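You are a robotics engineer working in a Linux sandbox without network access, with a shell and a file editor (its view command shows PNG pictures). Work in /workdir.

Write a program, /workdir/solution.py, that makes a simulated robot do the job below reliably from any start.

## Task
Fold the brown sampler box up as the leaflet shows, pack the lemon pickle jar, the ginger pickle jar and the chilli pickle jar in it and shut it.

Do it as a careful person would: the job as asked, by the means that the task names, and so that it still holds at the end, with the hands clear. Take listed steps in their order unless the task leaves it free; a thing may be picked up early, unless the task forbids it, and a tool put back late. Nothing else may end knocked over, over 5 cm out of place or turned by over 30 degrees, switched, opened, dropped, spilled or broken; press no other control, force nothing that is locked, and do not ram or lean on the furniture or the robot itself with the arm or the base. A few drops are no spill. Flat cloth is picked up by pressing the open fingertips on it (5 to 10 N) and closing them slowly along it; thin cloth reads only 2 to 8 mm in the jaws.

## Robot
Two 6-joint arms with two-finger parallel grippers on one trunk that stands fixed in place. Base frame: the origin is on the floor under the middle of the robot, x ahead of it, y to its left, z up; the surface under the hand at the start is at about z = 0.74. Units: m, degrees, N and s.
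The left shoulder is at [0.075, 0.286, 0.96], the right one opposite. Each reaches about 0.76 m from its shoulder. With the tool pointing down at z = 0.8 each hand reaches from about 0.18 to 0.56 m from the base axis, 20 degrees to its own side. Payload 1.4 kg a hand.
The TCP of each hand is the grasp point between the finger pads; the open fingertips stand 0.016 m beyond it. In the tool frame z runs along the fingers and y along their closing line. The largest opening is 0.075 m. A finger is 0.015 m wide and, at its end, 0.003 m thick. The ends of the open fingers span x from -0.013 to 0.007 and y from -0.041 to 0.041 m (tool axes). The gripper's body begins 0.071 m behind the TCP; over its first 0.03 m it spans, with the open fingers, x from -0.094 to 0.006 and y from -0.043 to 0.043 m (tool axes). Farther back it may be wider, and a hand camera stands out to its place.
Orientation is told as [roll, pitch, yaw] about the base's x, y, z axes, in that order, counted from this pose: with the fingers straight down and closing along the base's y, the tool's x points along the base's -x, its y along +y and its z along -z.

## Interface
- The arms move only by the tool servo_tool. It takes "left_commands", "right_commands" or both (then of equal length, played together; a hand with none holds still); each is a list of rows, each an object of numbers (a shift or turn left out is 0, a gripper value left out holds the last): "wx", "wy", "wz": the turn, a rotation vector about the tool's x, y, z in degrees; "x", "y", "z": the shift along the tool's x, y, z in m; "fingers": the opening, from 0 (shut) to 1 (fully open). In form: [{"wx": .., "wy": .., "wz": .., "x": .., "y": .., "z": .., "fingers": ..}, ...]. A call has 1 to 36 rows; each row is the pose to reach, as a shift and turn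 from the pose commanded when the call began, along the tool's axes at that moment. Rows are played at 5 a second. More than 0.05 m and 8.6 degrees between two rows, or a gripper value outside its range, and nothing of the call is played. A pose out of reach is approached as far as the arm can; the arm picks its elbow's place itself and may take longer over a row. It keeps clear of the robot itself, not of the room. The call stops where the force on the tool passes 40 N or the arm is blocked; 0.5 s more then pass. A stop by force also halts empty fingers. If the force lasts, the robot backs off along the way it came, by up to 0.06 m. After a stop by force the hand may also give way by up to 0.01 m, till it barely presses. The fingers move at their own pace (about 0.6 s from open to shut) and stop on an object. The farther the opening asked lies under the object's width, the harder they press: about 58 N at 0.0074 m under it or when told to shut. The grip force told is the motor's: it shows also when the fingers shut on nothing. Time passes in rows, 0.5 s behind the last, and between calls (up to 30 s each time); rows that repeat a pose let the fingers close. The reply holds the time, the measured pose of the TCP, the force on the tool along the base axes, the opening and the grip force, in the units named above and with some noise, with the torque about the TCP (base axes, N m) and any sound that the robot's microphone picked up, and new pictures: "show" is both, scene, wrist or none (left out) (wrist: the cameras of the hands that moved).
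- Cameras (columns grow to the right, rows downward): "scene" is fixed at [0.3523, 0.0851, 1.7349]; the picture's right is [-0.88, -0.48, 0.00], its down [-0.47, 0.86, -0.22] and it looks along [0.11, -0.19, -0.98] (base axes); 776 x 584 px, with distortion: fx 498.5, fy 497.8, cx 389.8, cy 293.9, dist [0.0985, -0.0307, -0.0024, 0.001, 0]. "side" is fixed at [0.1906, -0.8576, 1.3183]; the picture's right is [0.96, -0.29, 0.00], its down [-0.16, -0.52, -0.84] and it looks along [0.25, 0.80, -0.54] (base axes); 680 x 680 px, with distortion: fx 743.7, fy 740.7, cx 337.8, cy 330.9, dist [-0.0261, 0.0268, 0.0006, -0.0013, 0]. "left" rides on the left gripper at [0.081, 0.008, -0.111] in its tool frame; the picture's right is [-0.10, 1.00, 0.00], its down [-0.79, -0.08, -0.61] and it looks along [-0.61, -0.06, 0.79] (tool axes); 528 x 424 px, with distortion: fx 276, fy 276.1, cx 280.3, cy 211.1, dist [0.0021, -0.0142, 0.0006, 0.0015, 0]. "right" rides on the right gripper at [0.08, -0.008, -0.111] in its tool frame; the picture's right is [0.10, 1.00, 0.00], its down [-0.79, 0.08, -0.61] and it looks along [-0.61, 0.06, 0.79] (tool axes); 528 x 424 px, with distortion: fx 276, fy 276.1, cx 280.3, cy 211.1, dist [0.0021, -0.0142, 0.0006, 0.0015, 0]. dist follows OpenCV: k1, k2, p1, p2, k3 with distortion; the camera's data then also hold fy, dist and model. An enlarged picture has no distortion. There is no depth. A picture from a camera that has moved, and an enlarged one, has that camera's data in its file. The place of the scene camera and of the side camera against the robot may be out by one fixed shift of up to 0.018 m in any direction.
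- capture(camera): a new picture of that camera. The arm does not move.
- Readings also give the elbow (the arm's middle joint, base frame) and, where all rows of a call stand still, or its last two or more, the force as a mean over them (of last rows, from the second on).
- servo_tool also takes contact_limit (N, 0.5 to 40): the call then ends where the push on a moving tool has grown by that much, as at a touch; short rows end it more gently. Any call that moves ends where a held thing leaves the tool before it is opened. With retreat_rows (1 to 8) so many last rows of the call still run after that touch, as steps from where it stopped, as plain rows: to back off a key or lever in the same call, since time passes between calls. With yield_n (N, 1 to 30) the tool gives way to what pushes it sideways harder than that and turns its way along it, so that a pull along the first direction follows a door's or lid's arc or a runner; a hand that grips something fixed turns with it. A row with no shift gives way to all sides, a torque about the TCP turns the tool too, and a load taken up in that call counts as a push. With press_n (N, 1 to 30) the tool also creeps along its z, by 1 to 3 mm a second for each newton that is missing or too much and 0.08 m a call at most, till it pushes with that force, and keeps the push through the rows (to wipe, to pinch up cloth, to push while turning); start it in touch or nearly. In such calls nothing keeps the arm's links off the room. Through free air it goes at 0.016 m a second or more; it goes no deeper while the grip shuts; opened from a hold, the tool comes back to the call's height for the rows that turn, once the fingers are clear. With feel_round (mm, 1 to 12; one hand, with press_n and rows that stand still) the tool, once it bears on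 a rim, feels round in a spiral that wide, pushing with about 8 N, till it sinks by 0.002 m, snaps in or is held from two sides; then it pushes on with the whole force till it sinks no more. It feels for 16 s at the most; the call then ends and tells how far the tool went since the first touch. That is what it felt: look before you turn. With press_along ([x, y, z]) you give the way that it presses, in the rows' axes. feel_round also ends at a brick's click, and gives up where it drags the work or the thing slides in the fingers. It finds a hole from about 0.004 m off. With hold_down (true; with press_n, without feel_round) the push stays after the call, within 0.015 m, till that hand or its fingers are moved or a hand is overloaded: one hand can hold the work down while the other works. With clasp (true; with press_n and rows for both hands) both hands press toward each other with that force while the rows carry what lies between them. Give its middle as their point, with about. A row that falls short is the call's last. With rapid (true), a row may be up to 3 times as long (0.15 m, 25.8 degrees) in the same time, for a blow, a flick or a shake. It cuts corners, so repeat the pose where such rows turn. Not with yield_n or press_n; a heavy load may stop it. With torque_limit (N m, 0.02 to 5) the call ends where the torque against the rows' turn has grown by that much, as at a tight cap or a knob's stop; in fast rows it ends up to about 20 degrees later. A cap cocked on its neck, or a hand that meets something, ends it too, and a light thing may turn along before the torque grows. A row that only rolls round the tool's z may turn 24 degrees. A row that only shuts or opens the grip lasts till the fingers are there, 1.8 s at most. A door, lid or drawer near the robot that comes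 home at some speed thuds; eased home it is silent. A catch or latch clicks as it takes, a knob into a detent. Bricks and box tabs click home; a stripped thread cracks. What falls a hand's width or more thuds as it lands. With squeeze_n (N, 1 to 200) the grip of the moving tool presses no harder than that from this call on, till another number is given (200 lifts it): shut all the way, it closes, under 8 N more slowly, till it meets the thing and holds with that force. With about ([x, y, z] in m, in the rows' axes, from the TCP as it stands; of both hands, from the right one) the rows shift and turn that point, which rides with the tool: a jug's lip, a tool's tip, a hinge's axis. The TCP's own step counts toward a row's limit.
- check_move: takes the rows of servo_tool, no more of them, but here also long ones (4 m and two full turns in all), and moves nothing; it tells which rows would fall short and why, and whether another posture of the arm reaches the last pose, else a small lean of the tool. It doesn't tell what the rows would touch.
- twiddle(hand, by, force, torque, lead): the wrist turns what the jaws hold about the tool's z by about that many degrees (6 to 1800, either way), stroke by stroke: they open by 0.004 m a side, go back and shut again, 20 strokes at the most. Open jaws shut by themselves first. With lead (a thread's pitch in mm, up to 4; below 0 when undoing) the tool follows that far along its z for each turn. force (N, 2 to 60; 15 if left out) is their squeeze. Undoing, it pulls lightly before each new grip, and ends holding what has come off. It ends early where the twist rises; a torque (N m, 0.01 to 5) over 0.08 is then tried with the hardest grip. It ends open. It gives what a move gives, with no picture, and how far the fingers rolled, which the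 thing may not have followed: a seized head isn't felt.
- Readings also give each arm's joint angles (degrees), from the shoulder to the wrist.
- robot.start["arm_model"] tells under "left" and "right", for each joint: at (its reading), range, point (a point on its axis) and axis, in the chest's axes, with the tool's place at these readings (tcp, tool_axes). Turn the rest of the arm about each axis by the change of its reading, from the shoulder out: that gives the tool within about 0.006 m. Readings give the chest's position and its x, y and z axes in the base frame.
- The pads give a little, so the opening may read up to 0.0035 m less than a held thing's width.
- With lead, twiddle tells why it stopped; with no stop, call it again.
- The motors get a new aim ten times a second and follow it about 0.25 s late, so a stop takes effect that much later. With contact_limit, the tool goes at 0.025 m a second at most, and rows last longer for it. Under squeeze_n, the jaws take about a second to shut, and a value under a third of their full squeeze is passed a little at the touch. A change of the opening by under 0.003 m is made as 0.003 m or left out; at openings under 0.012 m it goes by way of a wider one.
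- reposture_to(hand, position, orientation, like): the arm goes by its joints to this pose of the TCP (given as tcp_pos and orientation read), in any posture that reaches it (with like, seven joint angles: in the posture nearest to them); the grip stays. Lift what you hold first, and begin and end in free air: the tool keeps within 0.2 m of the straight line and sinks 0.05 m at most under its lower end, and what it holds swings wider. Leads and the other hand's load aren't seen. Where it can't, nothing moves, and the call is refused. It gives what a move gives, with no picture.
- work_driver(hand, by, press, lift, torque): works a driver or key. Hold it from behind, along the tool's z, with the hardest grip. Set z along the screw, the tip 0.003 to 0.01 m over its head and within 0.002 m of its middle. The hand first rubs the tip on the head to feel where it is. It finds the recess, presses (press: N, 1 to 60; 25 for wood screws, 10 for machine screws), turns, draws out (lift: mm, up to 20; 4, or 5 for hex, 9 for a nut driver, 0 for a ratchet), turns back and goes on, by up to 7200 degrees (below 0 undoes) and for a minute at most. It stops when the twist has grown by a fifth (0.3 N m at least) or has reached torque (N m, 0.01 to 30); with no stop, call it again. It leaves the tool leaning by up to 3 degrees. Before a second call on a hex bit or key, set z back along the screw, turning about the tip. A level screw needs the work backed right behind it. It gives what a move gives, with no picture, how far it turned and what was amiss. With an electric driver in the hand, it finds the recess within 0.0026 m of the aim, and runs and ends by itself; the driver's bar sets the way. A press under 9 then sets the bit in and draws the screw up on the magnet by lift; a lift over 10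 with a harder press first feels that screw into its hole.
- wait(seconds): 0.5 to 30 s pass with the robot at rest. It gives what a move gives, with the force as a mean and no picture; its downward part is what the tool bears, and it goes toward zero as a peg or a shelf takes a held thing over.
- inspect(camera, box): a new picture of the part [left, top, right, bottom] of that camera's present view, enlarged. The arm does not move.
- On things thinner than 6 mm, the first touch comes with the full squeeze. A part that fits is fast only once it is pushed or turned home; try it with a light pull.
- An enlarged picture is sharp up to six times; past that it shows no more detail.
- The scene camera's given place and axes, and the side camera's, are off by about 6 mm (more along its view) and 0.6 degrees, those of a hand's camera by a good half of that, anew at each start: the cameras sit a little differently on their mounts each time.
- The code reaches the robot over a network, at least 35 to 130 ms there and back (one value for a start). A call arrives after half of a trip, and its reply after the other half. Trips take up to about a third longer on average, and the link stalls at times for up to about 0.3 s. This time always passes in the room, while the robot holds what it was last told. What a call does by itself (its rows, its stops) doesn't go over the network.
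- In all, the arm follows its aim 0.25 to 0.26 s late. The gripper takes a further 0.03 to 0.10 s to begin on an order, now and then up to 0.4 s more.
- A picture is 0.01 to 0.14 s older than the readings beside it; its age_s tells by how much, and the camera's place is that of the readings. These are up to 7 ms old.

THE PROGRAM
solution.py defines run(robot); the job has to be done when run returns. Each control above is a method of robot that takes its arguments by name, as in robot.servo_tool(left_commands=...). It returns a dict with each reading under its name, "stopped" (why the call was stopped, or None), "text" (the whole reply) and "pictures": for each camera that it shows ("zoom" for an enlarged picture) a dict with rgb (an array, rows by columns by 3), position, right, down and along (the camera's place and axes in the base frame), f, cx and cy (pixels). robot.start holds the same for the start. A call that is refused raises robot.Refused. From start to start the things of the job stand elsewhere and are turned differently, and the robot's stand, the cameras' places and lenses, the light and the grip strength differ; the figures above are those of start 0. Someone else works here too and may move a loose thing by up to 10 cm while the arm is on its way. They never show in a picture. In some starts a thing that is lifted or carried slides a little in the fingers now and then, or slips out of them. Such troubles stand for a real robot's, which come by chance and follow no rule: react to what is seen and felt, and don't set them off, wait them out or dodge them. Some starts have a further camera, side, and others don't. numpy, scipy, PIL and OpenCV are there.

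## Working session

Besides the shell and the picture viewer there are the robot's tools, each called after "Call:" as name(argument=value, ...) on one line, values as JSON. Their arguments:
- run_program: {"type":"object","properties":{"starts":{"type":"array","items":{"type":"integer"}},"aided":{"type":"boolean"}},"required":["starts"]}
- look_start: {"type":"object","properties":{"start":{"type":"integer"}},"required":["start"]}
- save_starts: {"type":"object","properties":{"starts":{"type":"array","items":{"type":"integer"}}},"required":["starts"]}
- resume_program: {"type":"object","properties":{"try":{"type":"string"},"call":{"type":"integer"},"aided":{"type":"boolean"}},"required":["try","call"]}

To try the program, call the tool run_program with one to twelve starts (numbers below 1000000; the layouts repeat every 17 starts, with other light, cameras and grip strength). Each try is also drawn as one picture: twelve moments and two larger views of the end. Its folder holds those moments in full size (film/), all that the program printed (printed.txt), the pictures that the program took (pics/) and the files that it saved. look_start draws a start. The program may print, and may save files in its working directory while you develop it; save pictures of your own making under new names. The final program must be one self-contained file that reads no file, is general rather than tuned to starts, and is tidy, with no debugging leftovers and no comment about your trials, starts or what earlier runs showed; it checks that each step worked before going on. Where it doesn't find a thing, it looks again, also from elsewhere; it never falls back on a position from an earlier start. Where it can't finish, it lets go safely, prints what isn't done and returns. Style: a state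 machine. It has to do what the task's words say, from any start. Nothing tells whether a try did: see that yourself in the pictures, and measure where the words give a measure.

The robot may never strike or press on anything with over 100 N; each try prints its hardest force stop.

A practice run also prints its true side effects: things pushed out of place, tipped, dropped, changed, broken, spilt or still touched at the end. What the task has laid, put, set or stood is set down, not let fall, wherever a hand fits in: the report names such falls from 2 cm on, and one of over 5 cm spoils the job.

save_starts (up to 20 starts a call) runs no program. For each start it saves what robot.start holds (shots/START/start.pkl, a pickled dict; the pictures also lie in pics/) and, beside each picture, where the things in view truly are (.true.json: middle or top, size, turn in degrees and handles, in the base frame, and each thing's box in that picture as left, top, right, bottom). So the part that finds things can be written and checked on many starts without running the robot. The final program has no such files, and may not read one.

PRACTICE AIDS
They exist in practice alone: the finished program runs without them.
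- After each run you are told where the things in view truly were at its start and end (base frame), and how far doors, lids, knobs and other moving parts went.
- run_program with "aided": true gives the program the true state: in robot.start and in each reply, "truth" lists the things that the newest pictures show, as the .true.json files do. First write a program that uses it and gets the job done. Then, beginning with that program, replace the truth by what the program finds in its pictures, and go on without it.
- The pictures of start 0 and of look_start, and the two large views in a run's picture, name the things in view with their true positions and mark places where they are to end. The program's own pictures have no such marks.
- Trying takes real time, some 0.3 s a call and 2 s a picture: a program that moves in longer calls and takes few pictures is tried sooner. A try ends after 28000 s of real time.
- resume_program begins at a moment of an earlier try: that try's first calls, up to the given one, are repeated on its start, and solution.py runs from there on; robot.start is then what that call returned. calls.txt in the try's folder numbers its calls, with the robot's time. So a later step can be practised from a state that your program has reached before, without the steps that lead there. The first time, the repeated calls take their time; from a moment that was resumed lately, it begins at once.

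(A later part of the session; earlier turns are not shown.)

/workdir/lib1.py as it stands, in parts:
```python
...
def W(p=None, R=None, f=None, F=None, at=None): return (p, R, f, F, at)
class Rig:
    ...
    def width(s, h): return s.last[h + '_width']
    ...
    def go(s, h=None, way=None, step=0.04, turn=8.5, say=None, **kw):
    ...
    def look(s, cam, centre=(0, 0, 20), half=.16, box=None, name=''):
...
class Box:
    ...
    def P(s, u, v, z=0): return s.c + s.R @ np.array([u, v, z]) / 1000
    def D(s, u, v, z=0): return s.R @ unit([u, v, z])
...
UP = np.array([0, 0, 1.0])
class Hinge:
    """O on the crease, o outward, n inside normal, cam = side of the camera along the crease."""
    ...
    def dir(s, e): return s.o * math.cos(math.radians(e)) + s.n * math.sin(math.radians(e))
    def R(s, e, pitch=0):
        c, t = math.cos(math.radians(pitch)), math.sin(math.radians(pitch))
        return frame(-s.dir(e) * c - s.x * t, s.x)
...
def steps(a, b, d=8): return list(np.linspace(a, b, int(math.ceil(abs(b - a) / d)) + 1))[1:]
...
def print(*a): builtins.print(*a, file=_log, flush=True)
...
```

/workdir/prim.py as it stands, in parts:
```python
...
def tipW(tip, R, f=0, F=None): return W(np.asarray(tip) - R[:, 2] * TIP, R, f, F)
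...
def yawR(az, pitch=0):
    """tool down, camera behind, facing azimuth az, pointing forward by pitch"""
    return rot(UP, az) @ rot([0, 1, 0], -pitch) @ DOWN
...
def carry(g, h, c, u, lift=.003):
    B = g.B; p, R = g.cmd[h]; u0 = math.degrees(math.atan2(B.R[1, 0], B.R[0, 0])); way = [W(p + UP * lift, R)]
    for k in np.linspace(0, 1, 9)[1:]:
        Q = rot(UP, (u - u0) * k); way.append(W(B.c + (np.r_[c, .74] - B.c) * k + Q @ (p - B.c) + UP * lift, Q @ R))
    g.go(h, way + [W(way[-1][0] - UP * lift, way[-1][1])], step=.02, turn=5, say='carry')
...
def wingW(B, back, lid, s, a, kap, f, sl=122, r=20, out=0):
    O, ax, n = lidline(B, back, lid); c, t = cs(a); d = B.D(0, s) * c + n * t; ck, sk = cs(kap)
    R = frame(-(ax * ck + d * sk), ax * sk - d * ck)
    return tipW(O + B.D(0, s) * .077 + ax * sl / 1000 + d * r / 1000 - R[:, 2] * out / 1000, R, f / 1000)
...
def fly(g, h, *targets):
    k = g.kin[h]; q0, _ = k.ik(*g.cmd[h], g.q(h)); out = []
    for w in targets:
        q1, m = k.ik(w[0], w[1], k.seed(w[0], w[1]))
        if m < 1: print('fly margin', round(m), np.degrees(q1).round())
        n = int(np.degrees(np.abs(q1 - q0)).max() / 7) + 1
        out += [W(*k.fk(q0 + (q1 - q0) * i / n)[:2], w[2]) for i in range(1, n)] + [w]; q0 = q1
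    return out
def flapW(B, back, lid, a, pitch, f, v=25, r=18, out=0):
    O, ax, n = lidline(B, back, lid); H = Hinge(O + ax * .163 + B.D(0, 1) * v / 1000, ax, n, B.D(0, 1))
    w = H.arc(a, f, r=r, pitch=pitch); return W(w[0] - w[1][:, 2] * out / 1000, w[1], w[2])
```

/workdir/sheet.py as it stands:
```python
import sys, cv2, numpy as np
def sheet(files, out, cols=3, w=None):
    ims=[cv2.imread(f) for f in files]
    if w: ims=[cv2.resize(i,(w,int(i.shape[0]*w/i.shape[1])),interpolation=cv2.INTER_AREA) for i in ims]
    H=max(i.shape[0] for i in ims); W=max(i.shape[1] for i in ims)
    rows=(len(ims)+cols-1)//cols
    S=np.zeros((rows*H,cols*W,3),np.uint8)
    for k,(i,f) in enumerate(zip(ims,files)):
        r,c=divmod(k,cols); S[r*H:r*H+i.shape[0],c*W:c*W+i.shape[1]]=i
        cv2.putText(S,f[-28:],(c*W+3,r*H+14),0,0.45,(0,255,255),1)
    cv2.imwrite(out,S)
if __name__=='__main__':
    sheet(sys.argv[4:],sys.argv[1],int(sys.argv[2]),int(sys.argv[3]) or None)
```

```bash
cd /workdir; for f in e12.py e14.py e15.py e16.py; do echo "#### $f"; cat $f; done; echo '#### 049'; sed -n '/^def main/,$p' runs/049_start0/solution.py; cat off.py; cat show.sh
```

```text
#### e12.py
def main(robot):
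    g=Rig(robot,0); B=g.B
    off(g,'left',B.P(200,0,100),yawR(-20,0))
    off(g,'right')
    h='right'; S=Hinge(B.P(-30,-81.5,1.5),B.D(0,-1),UP,B.D(-1,0)); pit=20; e=75
    g.go(h,[S.arc(e,40,r=90,pitch=pit),S.arc(e,40,r=20,pitch=pit),S.arc(e,0,r=20,pitch=pit),S.arc(e,0,r=20,pitch=pit)],say='pinch')
    p,R=g.cmd[h]; g.go(h,[W(p+UP*.028)],step=.01,say='lifted')
    H=Hinge(B.P(86.5,0,1.5),B.D(1,0),UP,B.D(0,1))
    g.go('left',[H.inner(B.P(230,0,50),45,0),H.inner(B.P(215,0,9),45,0),H.inner(B.P(175,0,7),45,0)],say='under'); g.look('left')
    g.go(h,[W(p+UP*.014),W(p,R),S.arc(88,0,r=20,pitch=pit),S.arc(88,0,r=20,pitch=pit,F=-UP*15)],step=.01,say='down'); g.look('left')
    def at(a,psi,e,w=0,r=33,f=None): return H.inner(chain(H,a,psi,r,3),e,w,f)
    g.go('left',[at(a,a*.25,45+a*.15) for a in steps(5,45)],say='45'); g.look('left')
    g.go('left',[at(a,a*.25,45+a*.15) for a in steps(45,90)],say='90'); g.look('left')
    g.go('left',[at(90,s,60,min(65,(s-22)*1.2)) for s in steps(22,90)],say='psi90'); g.look('left'); g.look('side',(60,0,20))
    g.go('left',[at(90,90+45*k,60+25*k,65-28*k) for k in np.linspace(0,1,8)],say='psi135'); g.look('left'); g.tell('right')
    g.go('left',[at(90,135+40*k,85+5*k,37-24*k) for k in np.linspace(0,1,8)],say='psi175'); g.look('left')
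    g.go('left',[W(f=0)]*3,say='shut'); g.look('left')
#### e14.py
def main(robot):
    g=Rig(robot,0); B=g.B
    g.cmd['left']=g.meas('left')
    carry(g,'left',(.34,-.075),90,lift=.001); g.look('left'); B=g.B
    H=Hinge(B.P(86.5,0,1.5),B.D(1,0),UP,B.D(0,1))
    def at(v,z,f,p=0,u=83): return tipW(B.P(u,v,z),H.R(90,p),f/1000)
    g.go('left',[at(45,18,12,-20)]*2+[at(45,16,9,-24)],say='loose'); g.look('left')
    for p,z in ((28,14),(31,12),(32,9),(32,5),(32,1),(32,-3),(32,-7),(32,-11),(32,-15)):
        g.go('left',[at(45,z+2,9,-p+1),at(45,z,9,-p)],say='press'); g.look('left')
        if g.force('left')[2]>30 or g.ang['wall top']>86: break
    g.look('side',(60,0,20),half=.1)
    g.go('left',[at(45,20,9,-26),at(45,20,25,-26),at(45,20,25,-26)],say='ease'); g.look('left'); g.look('side',(60,0,20),half=.1)
#### e15.py
def main(robot):
    g=Rig(robot,0); B=g.B
    flat=g.cmd['left']; sv=lambda n='': g.look('side',(-120,0,90),half=.22,name=n)
    g.go('left',tilt(g,'left',9),say='tilt')
    V=40
    F=Hinge(B.P(-86.5,V,1.5),B.D(-1,0),UP,B.D(0,1))
    def at(a,r,e,M=0): return tipW(F.O+F.dir(a)*r/1000+F.dir(a-90)*.003,F.R(e),F=F.dir(min(a,70)+110)*M if M else None)
    def T(u,z,e=45): return tipW(B.P(u,V*min(1,(u+400)/250),z),F.R(e))
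    g.go('right',[up(g,'right'),T(-360,110,70),T(-360,40,50),T(-355,8,50),T(-318,8,50)],say='under'); g.look('right')
    g.go('right',[T(-310,60),T(-280,110),T(-230,150),T(-170,155),T(-110,145),T(-60,125,50),T(-50,120,50)],say='lid'); sv()
    g.go('right',[T(-120,110,40),T(-165,70,35),T(-160,30,35),T(-145,12,35),T(-116,10,35)],say='low'); sv(); g.look('right')
    def L(a): return W(*flat,F=-UP*4-F.dir(min(a,70)+110)*7,at=B.P(-100,V,25))
    g.go(left=[W(*flat),L(20),L(20)],right=[at(14,33,35,3),at(18,33,35,7),at(20,33,35,7)],say='flat'); sv()
    A=steps(20,55); g.go(left=[L(a) for a in A],right=[at(a,33,35,7) for a in A],say='55'); sv()
    A=steps(55,110)+[110]*2; g.go(left=[L(a) for a in A],right=[at(a,35,35,7) for a in A],say='110'); sv()
    g.go(left=[W(*flat)],right=[at(a,36,35) for a in steps(110,45)]+[T(-150,40,35),T(-200,70,40),T(-260,140,60)],say='back'); sv()
    carry(g,'left',(.42,-.02),62,lift=.001); sv(); B=g.B
    for s in (1,-1):
        g.look('scene'); bk,ld=g.ang['back wall'],g.ang['lid']; print(bk,ld)
        way=[wingW(B,bk,ld,s,a,0,0) for a in steps(0,125)]; print('margin',margin(g,'right',way))
        w0=wingW(B,bk,ld,s,0,0,50,out=60)
        g.go('right',[up(g,'right',max(1.0,w0[0][2])),W(w0[0]+UP*.03,w0[1],.05),w0,wingW(B,bk,ld,s,0,0,50)],say='by'); sv()
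        g.go('right',[W(f=0)]*2,say='pinch'); g.look('right')
        g.go('right',way,say='bent'); sv()
        g.go('right',[wingW(B,bk,ld,s,a,0,0) for a in steps(125,70)]+[wingW(B,bk,ld,s,70,0,25)]*2+[wingW(B,bk,ld,s,70,0,25,out=60)],say='off'); sv()
#### e16.py
def main(robot):
    g=Rig(robot,0); B=g.B; h='right'
    sv=lambda n='': g.look('side',(-120,0,90),half=.22,name=n)
    def pose(b): bk=44-.15*(97-b); return bk,b-bk
    for s in (1,-1):
        def w(b,a,f,out=0,kap=0): return wingW(B,*pose(b),s,a,kap,f,out=out)
        b0=97 if s==1 else 90
        def ws(b,f,out): 
            x=w(b,0,f,out); R=w(70,0,f)[1]; return tipW(x[0]+x[1][:,2]*TIP,R,f/1000)
        g.go(h,fly(g,h,up(g,h,.98),ws(b0-4,60,65))+[ws(b0-4,60,0)],say='by'); sv()
        g.go(h,[ws(b,60-(b0-b)*1.5,0) for b in steps(b0-4,70,5)]+[w(70,0,0)]*2,say='pinch'); g.look(h)
        g.go(h,[w(70,a,0) for a in steps(0,125)],say='bent'); sv()
        g.go(h,[w(70,a,0) for a in steps(125,70)]+[w(70,70,16)]*2+[w(70,70,25,60)],say='off'); sv()
    g.go(h,fly(g,h,tipW(B.P(-220,0,250),yawR(0,20))))
    carry(g,'left',(.40,-.04),78,lift=.001); sv(); B=g.B
    b0=g.ang['lid']+g.ang['back wall']; print(b0)
    def fl(b,e,f,out=0,pitch=25): return flapW(B,*pose(b),e-b,pitch,f,out=out)
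    g.go(h,fly(g,h,fl(b0,b0-15,60,45))+[fl(b0,b0-15,60)],say='by'); sv()
    g.go(h,[fl(70,70,10),fl(70,70,0),fl(70,70,0)],say='pinch'); g.look(h)
    path=list(zip(np.linspace(70,28,12),np.linspace(70,160,12)))
    g.go(h,[fl(b,e,0) for b,e in path],say='bent'); sv()
    g.go(h,[fl(b,e,0) for b,e in zip(np.linspace(28,45,6),np.linspace(160,120,6))]+[fl(45,120,20)]*2+[fl(45,120,30,60)],say='off'); sv()
#### 049
def main(robot):
    g=Rig(robot,0); B=g.B
    R=frame(B.D(math.sin(math.radians(30)),0,-math.cos(math.radians(30))),B.D(-1,0))
    def T(s,u,vin,z,w,f=None): return tipW(B.P(u,s*(vin+w/2),z),R,(w if f is None else f)/1000)
    for s in (1,-1):
        g.go('right',[up(g,'right'),T(s,-120,38,80,60),T(s,-115,38,22,60)],say='by')
        g.go('right',[T(s,u,38,22,60) for u in (-95,-80,-65)]+[T(s,-50,45,22,50),T(s,-45,55,22,36)],say='push'); g.look('right')
        g.go('right',[T(s,-42,66,22,22),T(s,-42,76,22,7,0),T(s,-42,76,22,7,0),T(s,-42,76,22,7,0)],say='shut'); g.look('right')
        g.go('right',[T(s,-42,70,22,20),T(s,-42,70,70,20)],say='off'); g.look('right')
    flat=g.cmd['left']
    g.go('left',tilt(g,'left',6),say='tilt')
    F=Hinge(B.P(-86.5,25,1.5),B.D(-1,0),UP,B.D(0,1))
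    def at(a,r,e): return tipW(F.O+F.dir(a)*r/1000+F.dir(a-90)*.003,F.R(e))
    g.go('right',[up(g,'right'),tipW(B.P(-360,25,110),F.R(70)),tipW(B.P(-360,25,40),F.R(50)),tipW(B.P(-355,25,8),F.R(50)),tipW(B.P(-318,25,8),F.R(50))],say='under'); g.look('right')
    g.go('left',[W(*flat),W(*flat,F=-UP*6)],say='flat'); g.look('right')
    g.go('right',[at(a,232-a*.5,50-a*.1) for a in steps(3,50)],say='50'); g.look('side',(-150,0,60),half=.22)
    g.go('right',[at(a,207-(a-50)*2.2,45+(a-50)*.2) for a in steps(50,94)],say='94'); g.look('side',(-150,0,60),half=.22)
    g.go('right',[at(a,207-(a-50)*2.2,45+(a-50)*.2) for a in steps(94,45)],say='back'); g.look('side',(-150,0,60),half=.22)
    p,R=g.cmd['right']; g.go('right',[W(p-R[:,2]*.06,R)],say='off'); g.look('side',(-150,0,60),half=.22)
import builtins, pickle
src=open('lib1.py').read().split('import builtins')[0]+open('prim.py').read()
exec(src)
shot=pickle.load(open('shots/0/start.pkl','rb'))
K={h:Kin(shot['arm_model'][h],np.array([0,0,.96])) for h in HANDS}
def mkB(x,y,u): return Box([{'name':'brown sampler box','centre':[x,y,.741],'yaw':u+90}])
def ik(h,w):
    best=None
    az=math.radians(radial(h,w[0]))
    for q0 in (K[h].q0,):
        q,m=K[h].ik(w[0],w[1],q0)
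        if best is None or m>best[1]: best=(q,m)
    return np.round(np.degrees(best[0])).astype(int).tolist(),round(best[1])
#!/bin/bash
# show.sh prefix cols width
cd /workdir; d=${4:-$(ls -d runs/* | tail -1)}; rm -f v/a.png; ls $d/${1:-a}*.png >/dev/null 2>&1 && python3 sheet.py v/a.png ${2:-4} ${3:-480} $d/${1:-a}*.png; cat $d/log.txt
```

```bash
cd /workdir; cat runs/053_start0/log.txt; tail -20 runs/053_start0/calls.txt; ls runs/053_start0; ls start0/pics; ls shots/0
```

```text
resumed 0.0006 /workdir/runs/052_start0/rec.pkl
by      t411.4 r tip(-116 98 158) z(0.35 0.00 -0.94) F(0 1 2) T(-0.0 0.0 0.0) w60.1 g0
  >> 0  Lside=89 Rbe=92 Rfe=90 Rside=91 back=43 front=90 inner=98 lid=54 top=82 box 419 -24 745 63 1
pinch   t414.2 r tip(-162 99 149) z(0.35 -0.01 -0.94) F(-1 1 0) T(-0.0 -0.0 0.0) w2.0 g58
  >> 1  Lbe=94 Rwing=2 lid=42
bent    t418.2 r tip(-152 70 153) z(0.33 0.00 -0.94) F(3 -0 0) T(-0.4 0.0 0.5) w2.0 g58
  >> 2  Lfe=90 Rwing=122 flap=-12 lid=40
off     t421.4 r tip(-167 87 210) z(0.34 -0.01 -0.94) F(-0 1 -2) T(-0.0 -0.1 0.0) w25.1 g0
  >> 3  Rwing=62 flap=-1 box 418 -23 743 62 1
by      t427.3 r tip(-131 -98 158) z(0.34 -0.00 -0.94) F(0 -1 3) T(0.0 0.0 0.1) w60.1 g0
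  >> 4  Lwing=1
pinch   t429.9 r tip(-165 -98 148) z(0.35 0.00 -0.94) F(1 -1 -0) T(0.0 -0.0 0.0) w0.0 g41
  >> 5  
bent    t433.9 r tip(-150 -66 153) z(0.34 0.00 -0.94) F(2 -2 1) T(0.0 0.0 0.0) w0.0 g41
  >> 6  
off     t437.4 r tip(-168 -85 209) z(0.34 -0.00 -0.94) F(0 0 -1) T(-0.0 -0.0 -0.0) w25.1 g0
  >> 7  
carry   t442.4 l tip(53 52 16) z(0.06 -0.17 -0.98) F(-0 -2 -2) T(0.1 -0.1 -0.0) w8.6 g58
  >> 8   box 400 -39 743 79 1
83.5
by      t444.5 r tip(-147 25 214) z(0.34 -0.42 -0.84) F(0 -1 2) T(0.0 0.0 0.0) w60.1 g0
  >> 9  
pinch   t446.1 r tip(-184 24 204) z(0.31 -0.43 -0.85) F(0 -2 1) T(-0.0 0.0 -0.0) w0.0 g44
  >> 10  
bent    t449.3 r tip(-253 26 112) z(-0.85 -0.43 -0.31) F(-3 0 2) T(0.0 -0.0 -0.0) w0.0 g44
  >> 11  lid=29
off     t452.4 r tip(-206 52 207) z(-0.45 -0.42 -0.79) F(-0 -1 -2) T(0.0 0.0 0.0) w30.0 g0
  >> 12  lid=37
237 421.6 s inspect
238 427.3 s servo_tool
239 427.4 s inspect
240 429.9 s servo_tool
241 430.1 s inspect
242 433.9 s servo_tool
243 434.3 s inspect
244 437.4 s servo_tool
245 437.6 s inspect
246 439.8 s servo_tool
247 442.4 s servo_tool
248 442.5 s inspect
249 444.5 s servo_tool
250 444.6 s inspect
251 446.1 s servo_tool
252 446.2 s inspect
253 449.3 s servo_tool
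254 449.5 s inspect
255 452.4 s servo_tool
256 452.5 s inspect
a00.png
a01.png
a02.png
a03.png
a04.png
a05.png
a06.png
a07.png
a08.png
a09.png
a10.png
a11.png
a12.png
calls.txt
film
film.png
log.txt
pics
printed.txt
rec.pkl
solution.py
000_left.json
000_left.png
000_right.json
000_right.png
000_scene.json
000_scene.png
000_side.json
000_side.png
pics
start.pkl
```

View /workdir/start0/pics/000_scene.png

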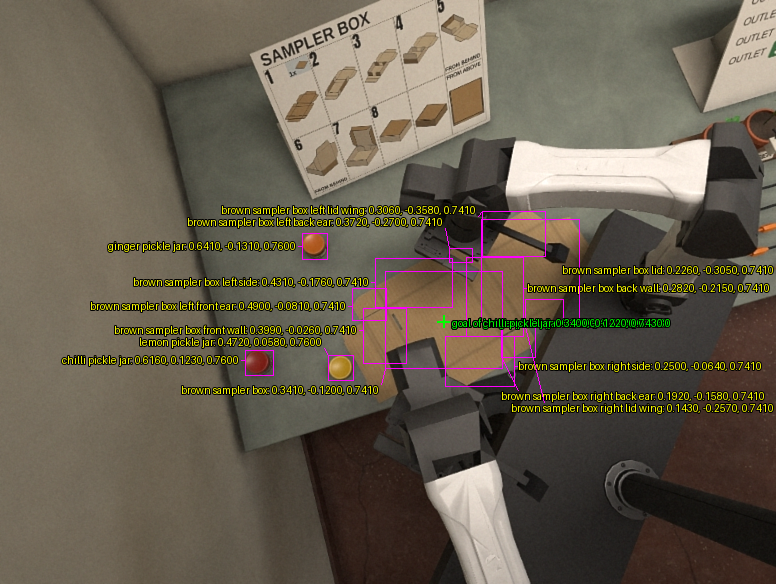

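View /workdir/runs/053_start0/a07.png

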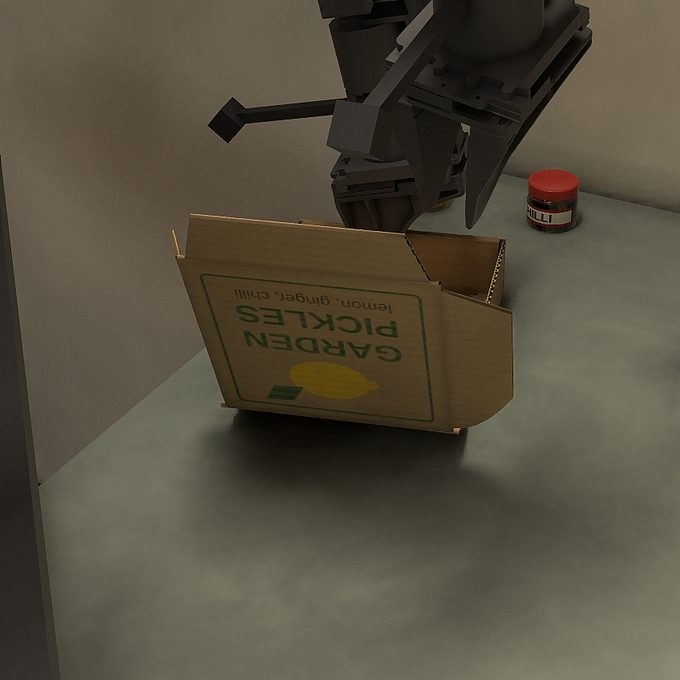

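```bash
cd /workdir; cat > e17.py <<'E'
def main(robot):
    g=Rig(robot,0); B=g.B; h='right'
    sv=lambda n='': g.look('side',(-120,0,90),half=.22,name=n)
    sv(); g.look('scene',(-100,0,50),half=.2); print(g.ang)
    bk,ld=31,39
    def w(a,f,out=0,s=-1): return wingW(B,bk,ld,s,a,0,f,out=out)
    g.go(h,fly(g,h,w(0,50,65))+[w(0,50)],say='by'); g.look(h)
    g.go(h,[w(0,0)]*2,say='pinch')
    if g.width(h)<.001: g.look(h); sv(); return
    g.go(h,[w(a,0) for a in steps(0,140)],say='bent'); sv()
    g.go(h,[w(a,0) for a in steps(140,75)]+[w(75,16)]*2+[w(75,25,60)],say='off'); sv()
    g.go(h,fly(g,h,tipW(B.P(-220,0,250),yawR(0,20))))
    carry(g,'left',(.40,-.04),78,lift=.001); sv(); B=g.B
    def pose(b): bk=31-.3*(70-b); return bk,b-bk
    def fl(b,e,f,out=0,pitch=25): return flapW(B,*pose(b),e-b,pitch,f,out=out)
    g.go(h,fly(g,h,fl(68,68,60,45))+[fl(68,68,60)],say='by'); sv()
    g.go(h,[fl(68,68,10),fl(68,68,0),fl(68,68,0)],say='pinch'); g.look(h)
    if g.width(h)<.001: return
    path=list(zip(np.linspace(68,22,12),np.linspace(68,165,12)))
    g.go(h,[fl(b,e,0) for b,e in path],say='bent'); sv()
    g.go(h,[fl(b,e,0) for b,e in zip(np.linspace(22,45,6),np.linspace(165,120,6))]+[fl(45,120,20)]*2+[fl(45,120,30,60)],say='off'); sv()
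E
cat lib1.py prim.py e17.py > solution.py
```

```text
(no output)
```

Call:
resume_program(try="053_start0", call=245, aided=true)

```text
start 0: the program ran to its end; ended at 470 s after 21 calls; force stops 0; side effects: sampler front is still touched; sampler inner is still touched; picture: runs/054_start0/film.png
truly, at the start (base frame, m): brown sampler box middle [0.341, -0.12, 0.741], turned 148.0 degrees; lemon pickle jar middle [0.472, 0.058, 0.76], turned 74.0 degrees; brown sampler box inside top [0.34, -0.122, 0.743], turned 148.0 degrees; ginger pickle jar middle [0.641, -0.131, 0.76], turned -167.0 degrees; chilli pickle jar middle [0.616, 0.123, 0.76], turned -70.0 degrees; brown sampler box back wall middle [0.282, -0.215, 0.741], turned to -0.0 degrees (shut 90.0, open 0.0); brown sampler box left back ear middle [0.372, -0.27, 0.741], turned to 0.0 degrees (shut 90.0, open 0.0); brown sampler box left side middle [0.431, -0.176, 0.741], turned to 0.0 degrees (shut 90.0, open 0.0); brown sampler box lid middle [0.226, -0.305, 0.741], turned to 0.0 degrees (shut 90.0, open 0.0); brown sampler box right back ear middle [0.192, -0.158, 0.741], turned to 0.0 degrees (shut 90.0, open 0.0); brown sampler box left lid wing middle [0.306, -0.358, 0.741], turned to 0.0 degrees (shut 90.0, open 0.0); brown sampler box right front ear middle [0.31, 0.031, 0.741], turned to -0.0 degrees (shut 90.0, open 0.0); brown sampler box right side middle [0.25, -0.064, 0.741], turned to 0.0 degrees (shut 90.0, open 0.0); brown sampler box front wall middle [0.399, -0.026, 0.741], turned to -0.0 degrees (shut 90.0, open 0.0); brown sampler box left front ear middle [0.49, -0.081, 0.741], turned to -0.0 degrees (shut 90.0, open 0.0); brown sampler box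 right lid wing middle [0.143, -0.257, 0.741], turned to 0.0 degrees (shut 90.0, open 0.0)
truly, at the end (base frame, m): brown sampler box middle [0.401, -0.043, 0.744], turned 168.0 degrees; lemon pickle jar middle [0.521, 0.19, 0.76], turned 89.0 degrees; brown sampler box inside top [0.401, -0.045, 0.746], turned 168.0 degrees; ginger pickle jar middle [0.641, -0.131, 0.76], turned -167.0 degrees; chilli pickle jar middle [0.616, 0.123, 0.76], turned -70.0 degrees; brown sampler box inner wall middle [0.418, 0.035, 0.769], turned to 98.8 degrees (shut 90.0, open 0.0); brown sampler box front wall middle [0.419, 0.042, 0.768], turned to 89.6 degrees (shut 90.0, open 0.0); brown sampler box right front ear middle [0.368, 0.049, 0.766], turned to 89.6 degrees (shut 90.0, open 0.0); brown sampler box wall top middle [0.418, 0.039, 0.793], turned to 81.7 degrees (shut 90.0, open 0.0); brown sampler box left front ear middle [0.47, 0.027, 0.769], turned to 89.6 degrees (shut 90.0, open 0.0); brown sampler box lid flap middle [0.35, -0.272, 0.893], turned to 71.3 degrees (shut 90.0, open 0.0); brown sampler box right side middle [0.322, -0.026, 0.768], turned to 91.1 degrees (shut 90.0, open 0.0); brown sampler box right lid wing middle [0.278, -0.2, 0.827], turned to 62.1 degrees (shut 90.0, open 0.0); brown sampler box left side middle [0.481, -0.06, 0.77], turned to 88.8 degrees (shut 90.0, open 0.0); brown sampler box lid middle [0.36, -0.228, 0.815], turned to 37.2 degrees (shut 90.0, open 0.0); brown sampler box right back ear middle [0.331, -0.112, 0.768], turned to 91.5 degrees (shut 90.0, open 0.0)
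truly, parts that move: brown sampler box back wall turns from 90 (shut) to 0 (open) degrees: -0 at the start, -0 to 43.8 on the way, 30.9 at the end; brown sampler box left back ear turns from 90 (shut) to 0 (open) degrees: 0 at the start, 0 to 93.9 on the way, 93.8 at the end; brown sampler box left side turns from 90 (shut) to 0 (open) degrees: 0 at the start, 0 to 89 on the way, 88.8 at the end; brown sampler box lid turns from 90 (shut) to 0 (open) degrees: 0 at the start, 0 to 54.5 on the way, 37.2 at the end; brown sampler box right back ear turns from 90 (shut) to 0 (open) degrees: 0 at the start, 0 to 91.6 on the way, 91.5 at the end; brown sampler box left lid wing turns from 90 (shut) to 0 (open) degrees: 0 at the start, -1.6 to 130.5 on the way, 67 at the end; brown sampler box right front ear turns from 90 (shut) to 0 (open) degrees: -0 at the start, -0 to 89.6 on the way, 89.6 at the end; brown sampler box right side turns from 90 (shut) to 0 (open) degrees: 0 at the start, 0 to 91.2 on the way, 91.1 at the end
```

```bash
cd /workdir; ./show.sh a 4 400
```

```text
resumed 0.0015 /workdir/runs/053_start0/rec.pkl
  >> 0  Lfe=90 Lside=89 Rbe=92 Rfe=90 Rside=91 flap=-1 front=90 inner=98 lid=40 top=82 box 418 -23 743 62 1
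  >> 1  Lbe=94
{'inner wall': 98.5, 'front wall': 89.6, 'right front ear': 89.6, 'wall top': 82.1, 'left front ear': 89.6, 'lid flap': -1.3, 'right side': 91.2, 'left lid wing': 1.0, 'left side': 88.9, 'lid': 40.1, 'right back ear': 91.6, 'left back ear': 93.9}
by      t441.2 r tip(-169 -96 142) z(0.35 -0.00 -0.94) F(1 -3 0) T(0.0 -0.0 0.1) w50.2 g0
  >> 2  
pinch   t442.9 r tip(-169 -96 142) z(0.35 0.00 -0.94) F(-0 4 0) T(-0.1 -0.0 -0.1) w2.0 g58
bent    t447.1 r tip(-159 -66 147) z(0.35 -0.03 -0.94) F(2 -5 0) T(0.4 -0.1 -0.9) w2.3 g58
  >> 3  Lwing=130 Rwing=62 flap=-13
off     t450.7 r tip(-174 -77 204) z(0.34 -0.00 -0.94) F(-0 0 -2) T(-0.0 -0.0 0.0) w25.1 g0
  >> 4  Lwing=67 flap=1
carry   t455.8 l tip(53 50 15) z(0.05 -0.17 -0.98) F(0 -5 -1) T(0.2 -0.0 -0.0) w8.6 g58
  >> 5   box 401 -40 743 77 1
by      t458.1 r tip(-195 26 195) z(0.34 -0.42 -0.84) F(-0 1 -1) T(0.1 -0.0 0.1) w59.7 g0
  >> 6  lid=41
pinch   t460.1 r tip(-195 25 195) z(0.34 -0.42 -0.84) F(-1 2 1) T(-0.1 0.0 0.2) w2.0 g58
  >> 7  lid=40
bent    t465.6 r tip(-267 24 82) z(-0.88 -0.42 -0.24) F(-3 1 2) T(-0.0 -0.1 -0.0) w2.0 g58
  >> 8  flap=137 lid=30 box 402 -42 744 78 1
off     t469.6 r tip(-208 55 199) z(-0.46 -0.42 -0.78) F(-2 1 -2) T(-0.0 -0.0 0.0) w30.0 g0
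  >> 9  flap=71 lid=37
```

View /workdir/v/a.png

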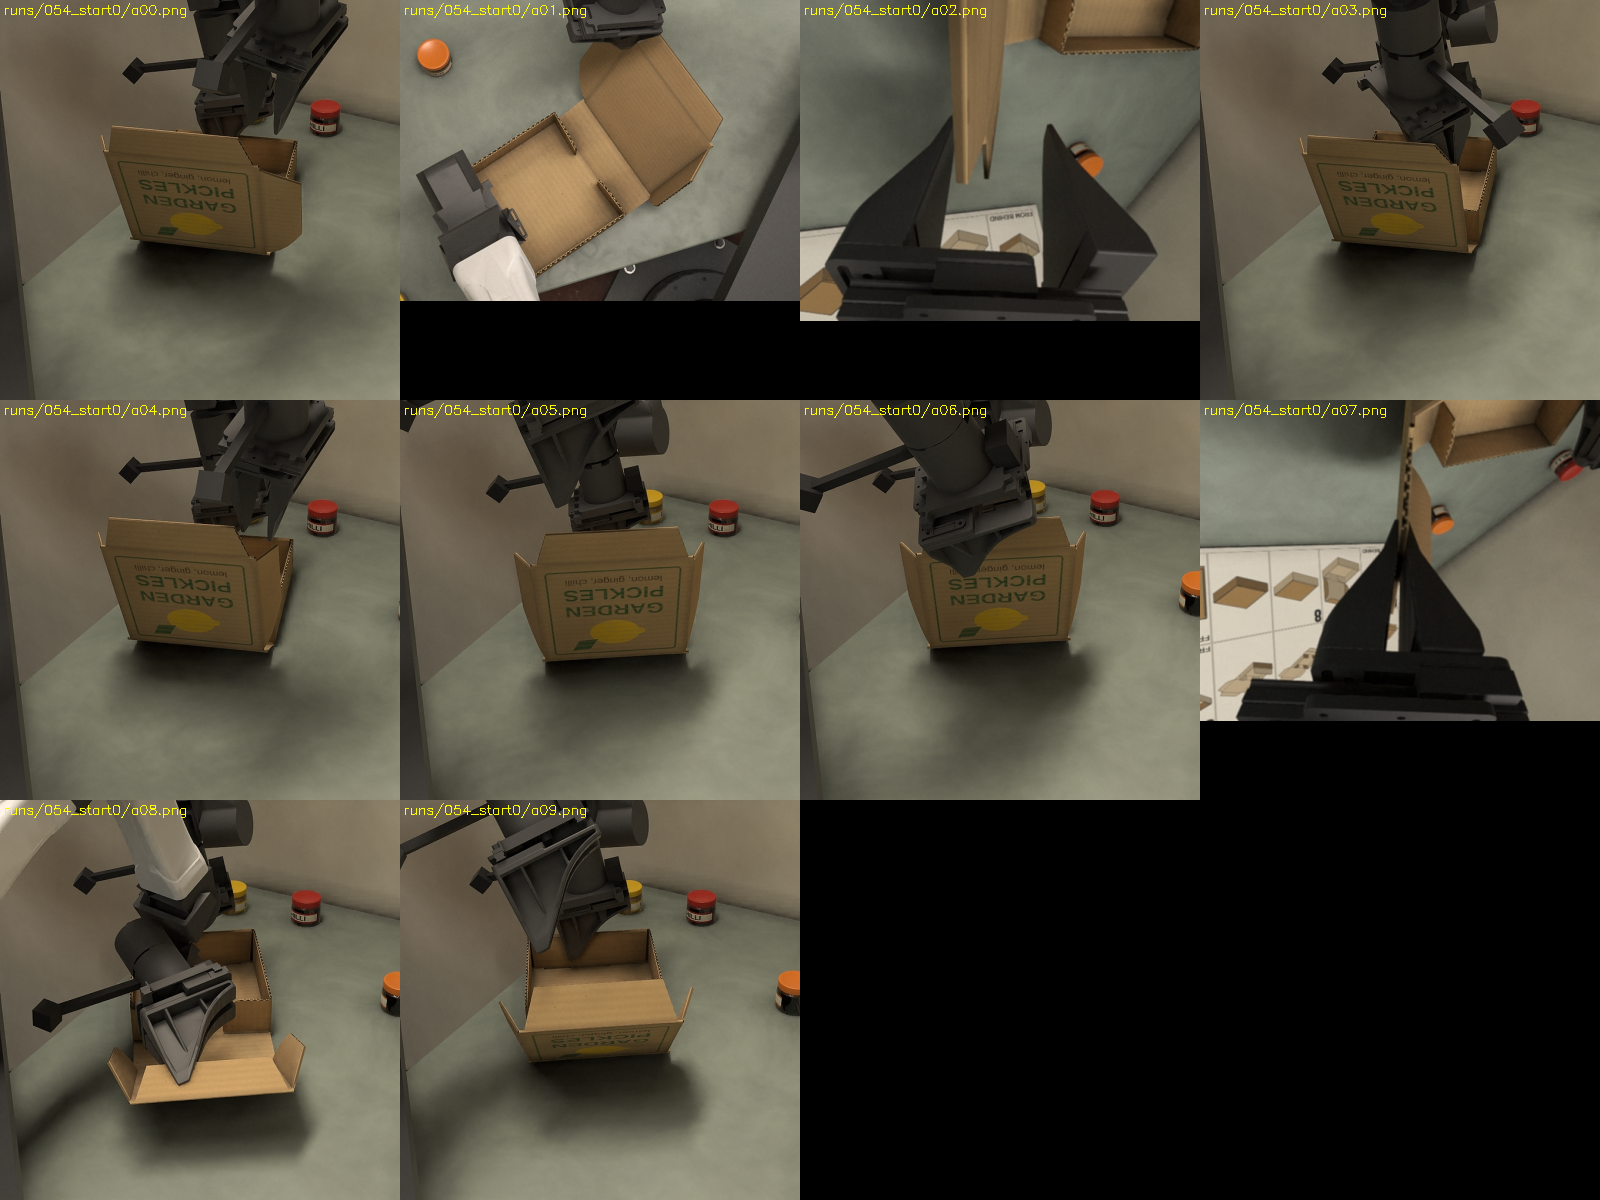

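```bash
cd /workdir
cat rect.py; tail -3 runs/054_start0/calls.txt; python3 - <<'E'
import cv2
im=cv2.imread('/workdir/runs/054_start0/a01.png'); print(im.shape)
im2=cv2.imread('/workdir/runs/054_start0/a00.png')
a=cv2.resize(im[40:400,300:660],(720,720),interpolation=cv2.INTER_CUBIC); b=cv2.resize(im2[180:480,300:600],(720,720),interpolation=cv2.INTER_CUBIC)
cv2.imwrite('/workdir/v/b.png',cv2.hconcat([a,b]))
E
```

```text
import json,pickle,sys
exec(open('/workdir/off.py').read())
def truthB(i):
    import glob
    for f in glob.glob(f'shots/{i}/pics/*.true.json'):
        t=json.load(open(f))['things']
        if any(x['name']=='brown sampler box' for x in t): return Box(t)
def rect(p,B,s=2,u=(-360,220),v=(-160,160),z=3):
    U,V=np.meshgrid(np.arange(u[0],u[1],1/s),np.arange(v[1],v[0],-1/s))
    X=B.c+np.stack([U,V,U*0+z],-1)@B.R.T/1000
    uv=project(p,X).astype(np.float32)
    return cv2.remap(p['rgb'][:,:,::-1],uv[...,0],uv[...,1],cv2.INTER_CUBIC)
if __name__=='__main__':
    ims=[]
    for i in range(17):
        s=pickle.load(open(f'shots/{i}/start.pkl','rb')); im=rect(s['pictures']['scene'],truthB(i),.8).copy(); cv2.putText(im,str(i),(5,20),0,.7,(0,255,255),2); ims.append(im)
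    while len(ims)%4: ims.append(ims[0]*0)
    cv2.imwrite('v/a.png',np.vstack([np.hstack(ims[k:k+4]) for k in range(0,len(ims),4)]))
264 465.7 s inspect
265 469.6 s servo_tool
266 469.8 s inspect
(584, 776, 3)
```

View /workdir/v/b.png

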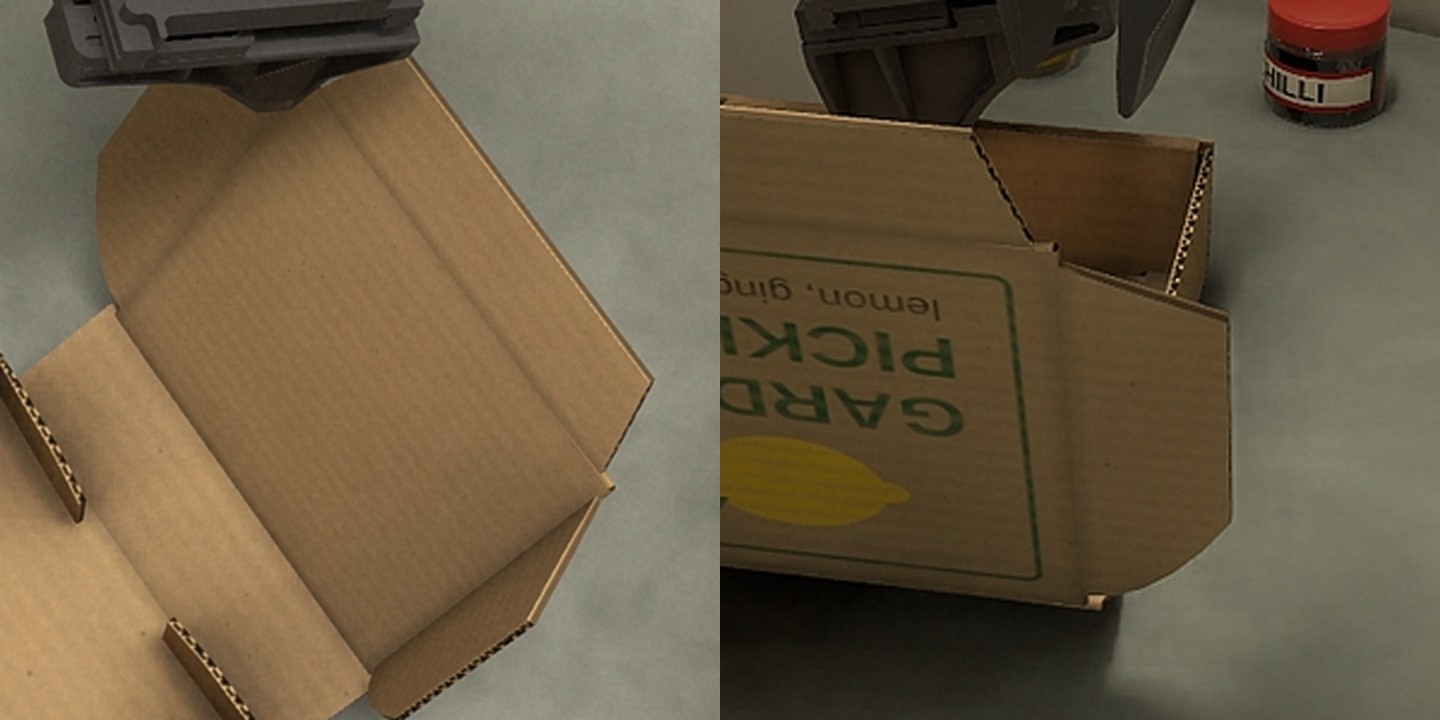

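```bash
cd /workdir; cat > e18.py <<'E'
def main(robot):
    g=Rig(robot,0); B=g.B; h='right'
    sv=lambda n='': g.look('side',(-30,0,70),half=.15,name=n)
    tv=lambda n='': g.look('scene',(-30,0,50),half=.13,name=n)
    flat=g.cmd['left']; V=10
    F=Hinge(B.P(-86.5,V,1.5),B.D(-1,0),UP,B.D(0,1))
    def at(a,r,e,M=0): return tipW(F.O+F.dir(a)*r/1000+F.dir(a-90)*.003,F.R(e),F=F.dir(min(a,70)+110)*M if M else None)
    def T(u,z,e=45): return tipW(B.P(u,V,z),F.R(e))
    g.go(h,fly(g,h,T(-270,215,80),T(-280,100,45))+[T(-200,40,35),T(-150,12,35),T(-122,11,35)],say='low'); sv()
    def L(a): return W(*flat,F=-UP*2-F.dir(min(a,70)+110)*5,at=B.P(-100,V,25))
    A=steps(25,60); g.go(left=[L(a) for a in A],right=[at(a,35,35,5) for a in A],say='60'); sv()
    for a0,a1 in ((60,75),(75,85),(85,100)):
        A=steps(a0,a1,4); g.go(left=[L(a) for a in A],right=[at(a,36,35,5) for a in A],say=str(a1)); sv(); tv()
    g.look('left')
E
cat lib1.py prim.py e18.py > solution.py
```

```text
(no output)
```

Call:
resume_program(try="054_start0", call=266, aided=true)

```text
start 0: the program ran to its end; ended at 482 s after 15 calls; force stops 0; side effects: sampler front is still touched; sampler inner is still touched; sampler back is still touched; sampler flap is still touched; picture: runs/055_start0/film.png
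truly, at the start (base frame, m): brown sampler box middle [0.341, -0.12, 0.741], turned 148.0 degrees; lemon pickle jar middle [0.472, 0.058, 0.76], turned 74.0 degrees; brown sampler box inside top [0.34, -0.122, 0.743], turned 148.0 degrees; ginger pickle jar middle [0.641, -0.131, 0.76], turned -167.0 degrees; chilli pickle jar middle [0.616, 0.123, 0.76], turned -70.0 degrees; brown sampler box back wall middle [0.282, -0.215, 0.741], turned to -0.0 degrees (shut 90.0, open 0.0); brown sampler box left back ear middle [0.372, -0.27, 0.741], turned to 0.0 degrees (shut 90.0, open 0.0); brown sampler box left side middle [0.431, -0.176, 0.741], turned to 0.0 degrees (shut 90.0, open 0.0); brown sampler box lid middle [0.226, -0.305, 0.741], turned to 0.0 degrees (shut 90.0, open 0.0); brown sampler box right back ear middle [0.192, -0.158, 0.741], turned to 0.0 degrees (shut 90.0, open 0.0); brown sampler box left lid wing middle [0.306, -0.358, 0.741], turned to 0.0 degrees (shut 90.0, open 0.0); brown sampler box right front ear middle [0.31, 0.031, 0.741], turned to -0.0 degrees (shut 90.0, open 0.0); brown sampler box right side middle [0.25, -0.064, 0.741], turned to 0.0 degrees (shut 90.0, open 0.0); brown sampler box front wall middle [0.399, -0.026, 0.741], turned to -0.0 degrees (shut 90.0, open 0.0); brown sampler box left front ear middle [0.49, -0.081, 0.741], turned to -0.0 degrees (shut 90.0, open 0.0); brown sampler box right lid wing middle [0.143, -0.257, 0.741], turned to 0.0 degrees (shut 90.0, open 0.0)
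truly, at the end (base frame, m): brown sampler box middle [0.402, -0.039, 0.744], turned 168.0 degrees; lemon pickle jar middle [0.521, 0.19, 0.76], turned 89.0 degrees; brown sampler box inside top [0.402, -0.041, 0.746], turned 168.0 degrees; ginger pickle jar middle [0.641, -0.131, 0.76], turned -167.0 degrees; chilli pickle jar middle [0.616, 0.123, 0.76], turned -70.0 degrees; brown sampler box back wall middle [0.384, -0.124, 0.77], turned to 87.6 degrees (shut 90.0, open 0.0); brown sampler box inner wall middle [0.419, 0.04, 0.769], turned to 98.6 degrees (shut 90.0, open 0.0); brown sampler box front wall middle [0.42, 0.046, 0.767], turned to 90.4 degrees (shut 90.0, open 0.0); brown sampler box right front ear middle [0.369, 0.054, 0.766], turned to 89.8 degrees (shut 90.0, open 0.0); brown sampler box wall top middle [0.419, 0.043, 0.792], turned to 81.9 degrees (shut 90.0, open 0.0); brown sampler box right back ear middle [0.332, -0.108, 0.769], turned to 91.4 degrees (shut 90.0, open 0.0); brown sampler box left back ear middle [0.438, -0.13, 0.771], turned to 93.7 degrees (shut 90.0, open 0.0); brown sampler box lid middle [0.394, -0.072, 0.856], turned to 42.6 degrees (shut 90.0, open 0.0); brown sampler box right side middle [0.323, -0.021, 0.768], turned to 91.1 degrees (shut 90.0, open 0.0); brown sampler box right lid wing middle [0.313, -0.039, 0.846], turned to 62.1 degrees (shut 90.0, open 0.0); brown sampler box left side middle [0.482, -0.056, 0.77], turned to 88.9 degrees (shut 90.0, open 0.0)
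truly, parts that move: brown sampler box back wall turns from 90 (shut) to 0 (open) degrees: -0 at the start, -2 to 87.6 on the way, 87.6 at the end; brown sampler box left back ear turns from 90 (shut) to 0 (open) degrees: 0 at the start, 0 to 93.9 on the way, 93.7 at the end; brown sampler box left side turns from 90 (shut) to 0 (open) degrees: 0 at the start, 0 to 88.9 on the way, 88.9 at the end; brown sampler box lid turns from 90 (shut) to 0 (open) degrees: 0 at the start, 0 to 53.6 on the way, 42.6 at the end; brown sampler box right back ear turns from 90 (shut) to 0 (open) degrees: 0 at the start, 0 to 91.6 on the way, 91.4 at the end; brown sampler box left lid wing turns from 90 (shut) to 0 (open) degrees: 0 at the start, -1.6 to 130.5 on the way, 66.8 at the end; brown sampler box right front ear turns from 90 (shut) to 0 (open) degrees: -0 at the start, -0 to 89.8 on the way, 89.8 at the end; brown sampler box right side turns from 90 (shut) to 0 (open) degrees: 0 at the start, 0 to 91.2 on the way, 91.1 at the end
```

```bash
cd /workdir; ./show.sh a 3 560
```

```text
resumed 0.0015 /workdir/runs/054_start0/rec.pkl
low     t474.2 r tip(-122 10 10) z(0.81 0.00 -0.58) F(-0 -3 -3) T(0.0 -0.0 0.0) w0.0 g44
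  >> 0  Lbe=94 Lwing=67 Rbe=91 Rfe=90 Rside=91 Rwing=62 back=19 front=90 inner=99 lid=46 top=82 box 403 -37 743 78 1
60      t476.1 l tip(79 23 15) z(0.00 -0.18 -0.98) F(4 4 1) T(0.0 -0.0 0.0) w8.6 g58
60      t476.1 r tip(-108 12 35) z(0.84 0.01 -0.55) F(-3 -4 -5) T(0.0 0.0 0.0) w0.0 g44
  >> 1  back=60 lid=51 box 401 -41 744 78 1
75      t477.7 l tip(82 21 16) z(-0.01 -0.18 -0.98) F(4 3 -0) T(-0.0 0.0 0.0) w8.6 g58
75      t477.7 r tip(-98 10 38) z(0.83 0.00 -0.56) F(-3 -0 -2) T(0.0 0.0 -0.0) w0.0 g44
  >> 2  back=70 lid=54 box 402 -43 746 78 2
  >> 3  Lfe=90
85      t479.4 l tip(85 22 15) z(-0.00 -0.18 -0.98) F(5 6 1) T(-0.0 0.1 0.1) w8.6 g58
85      t479.4 r tip(-91 11 37) z(0.82 0.00 -0.57) F(-5 -1 -3) T(0.0 0.0 0.0) w0.0 g43
  >> 4  Lside=89 back=77 lid=52
  >> 5  
100     t481.1 l tip(86 22 16) z(0.00 -0.18 -0.98) F(5 2 1) T(-0.0 0.2 0.1) w8.6 g58
100     t481.1 r tip(-84 11 37) z(0.82 0.00 -0.58) F(-6 4 0) T(-0.0 0.1 0.0) w0.0 g44
  >> 6  back=88 lid=43 box 402 -39 744 78 1
  >> 7  
  >> 8  
```

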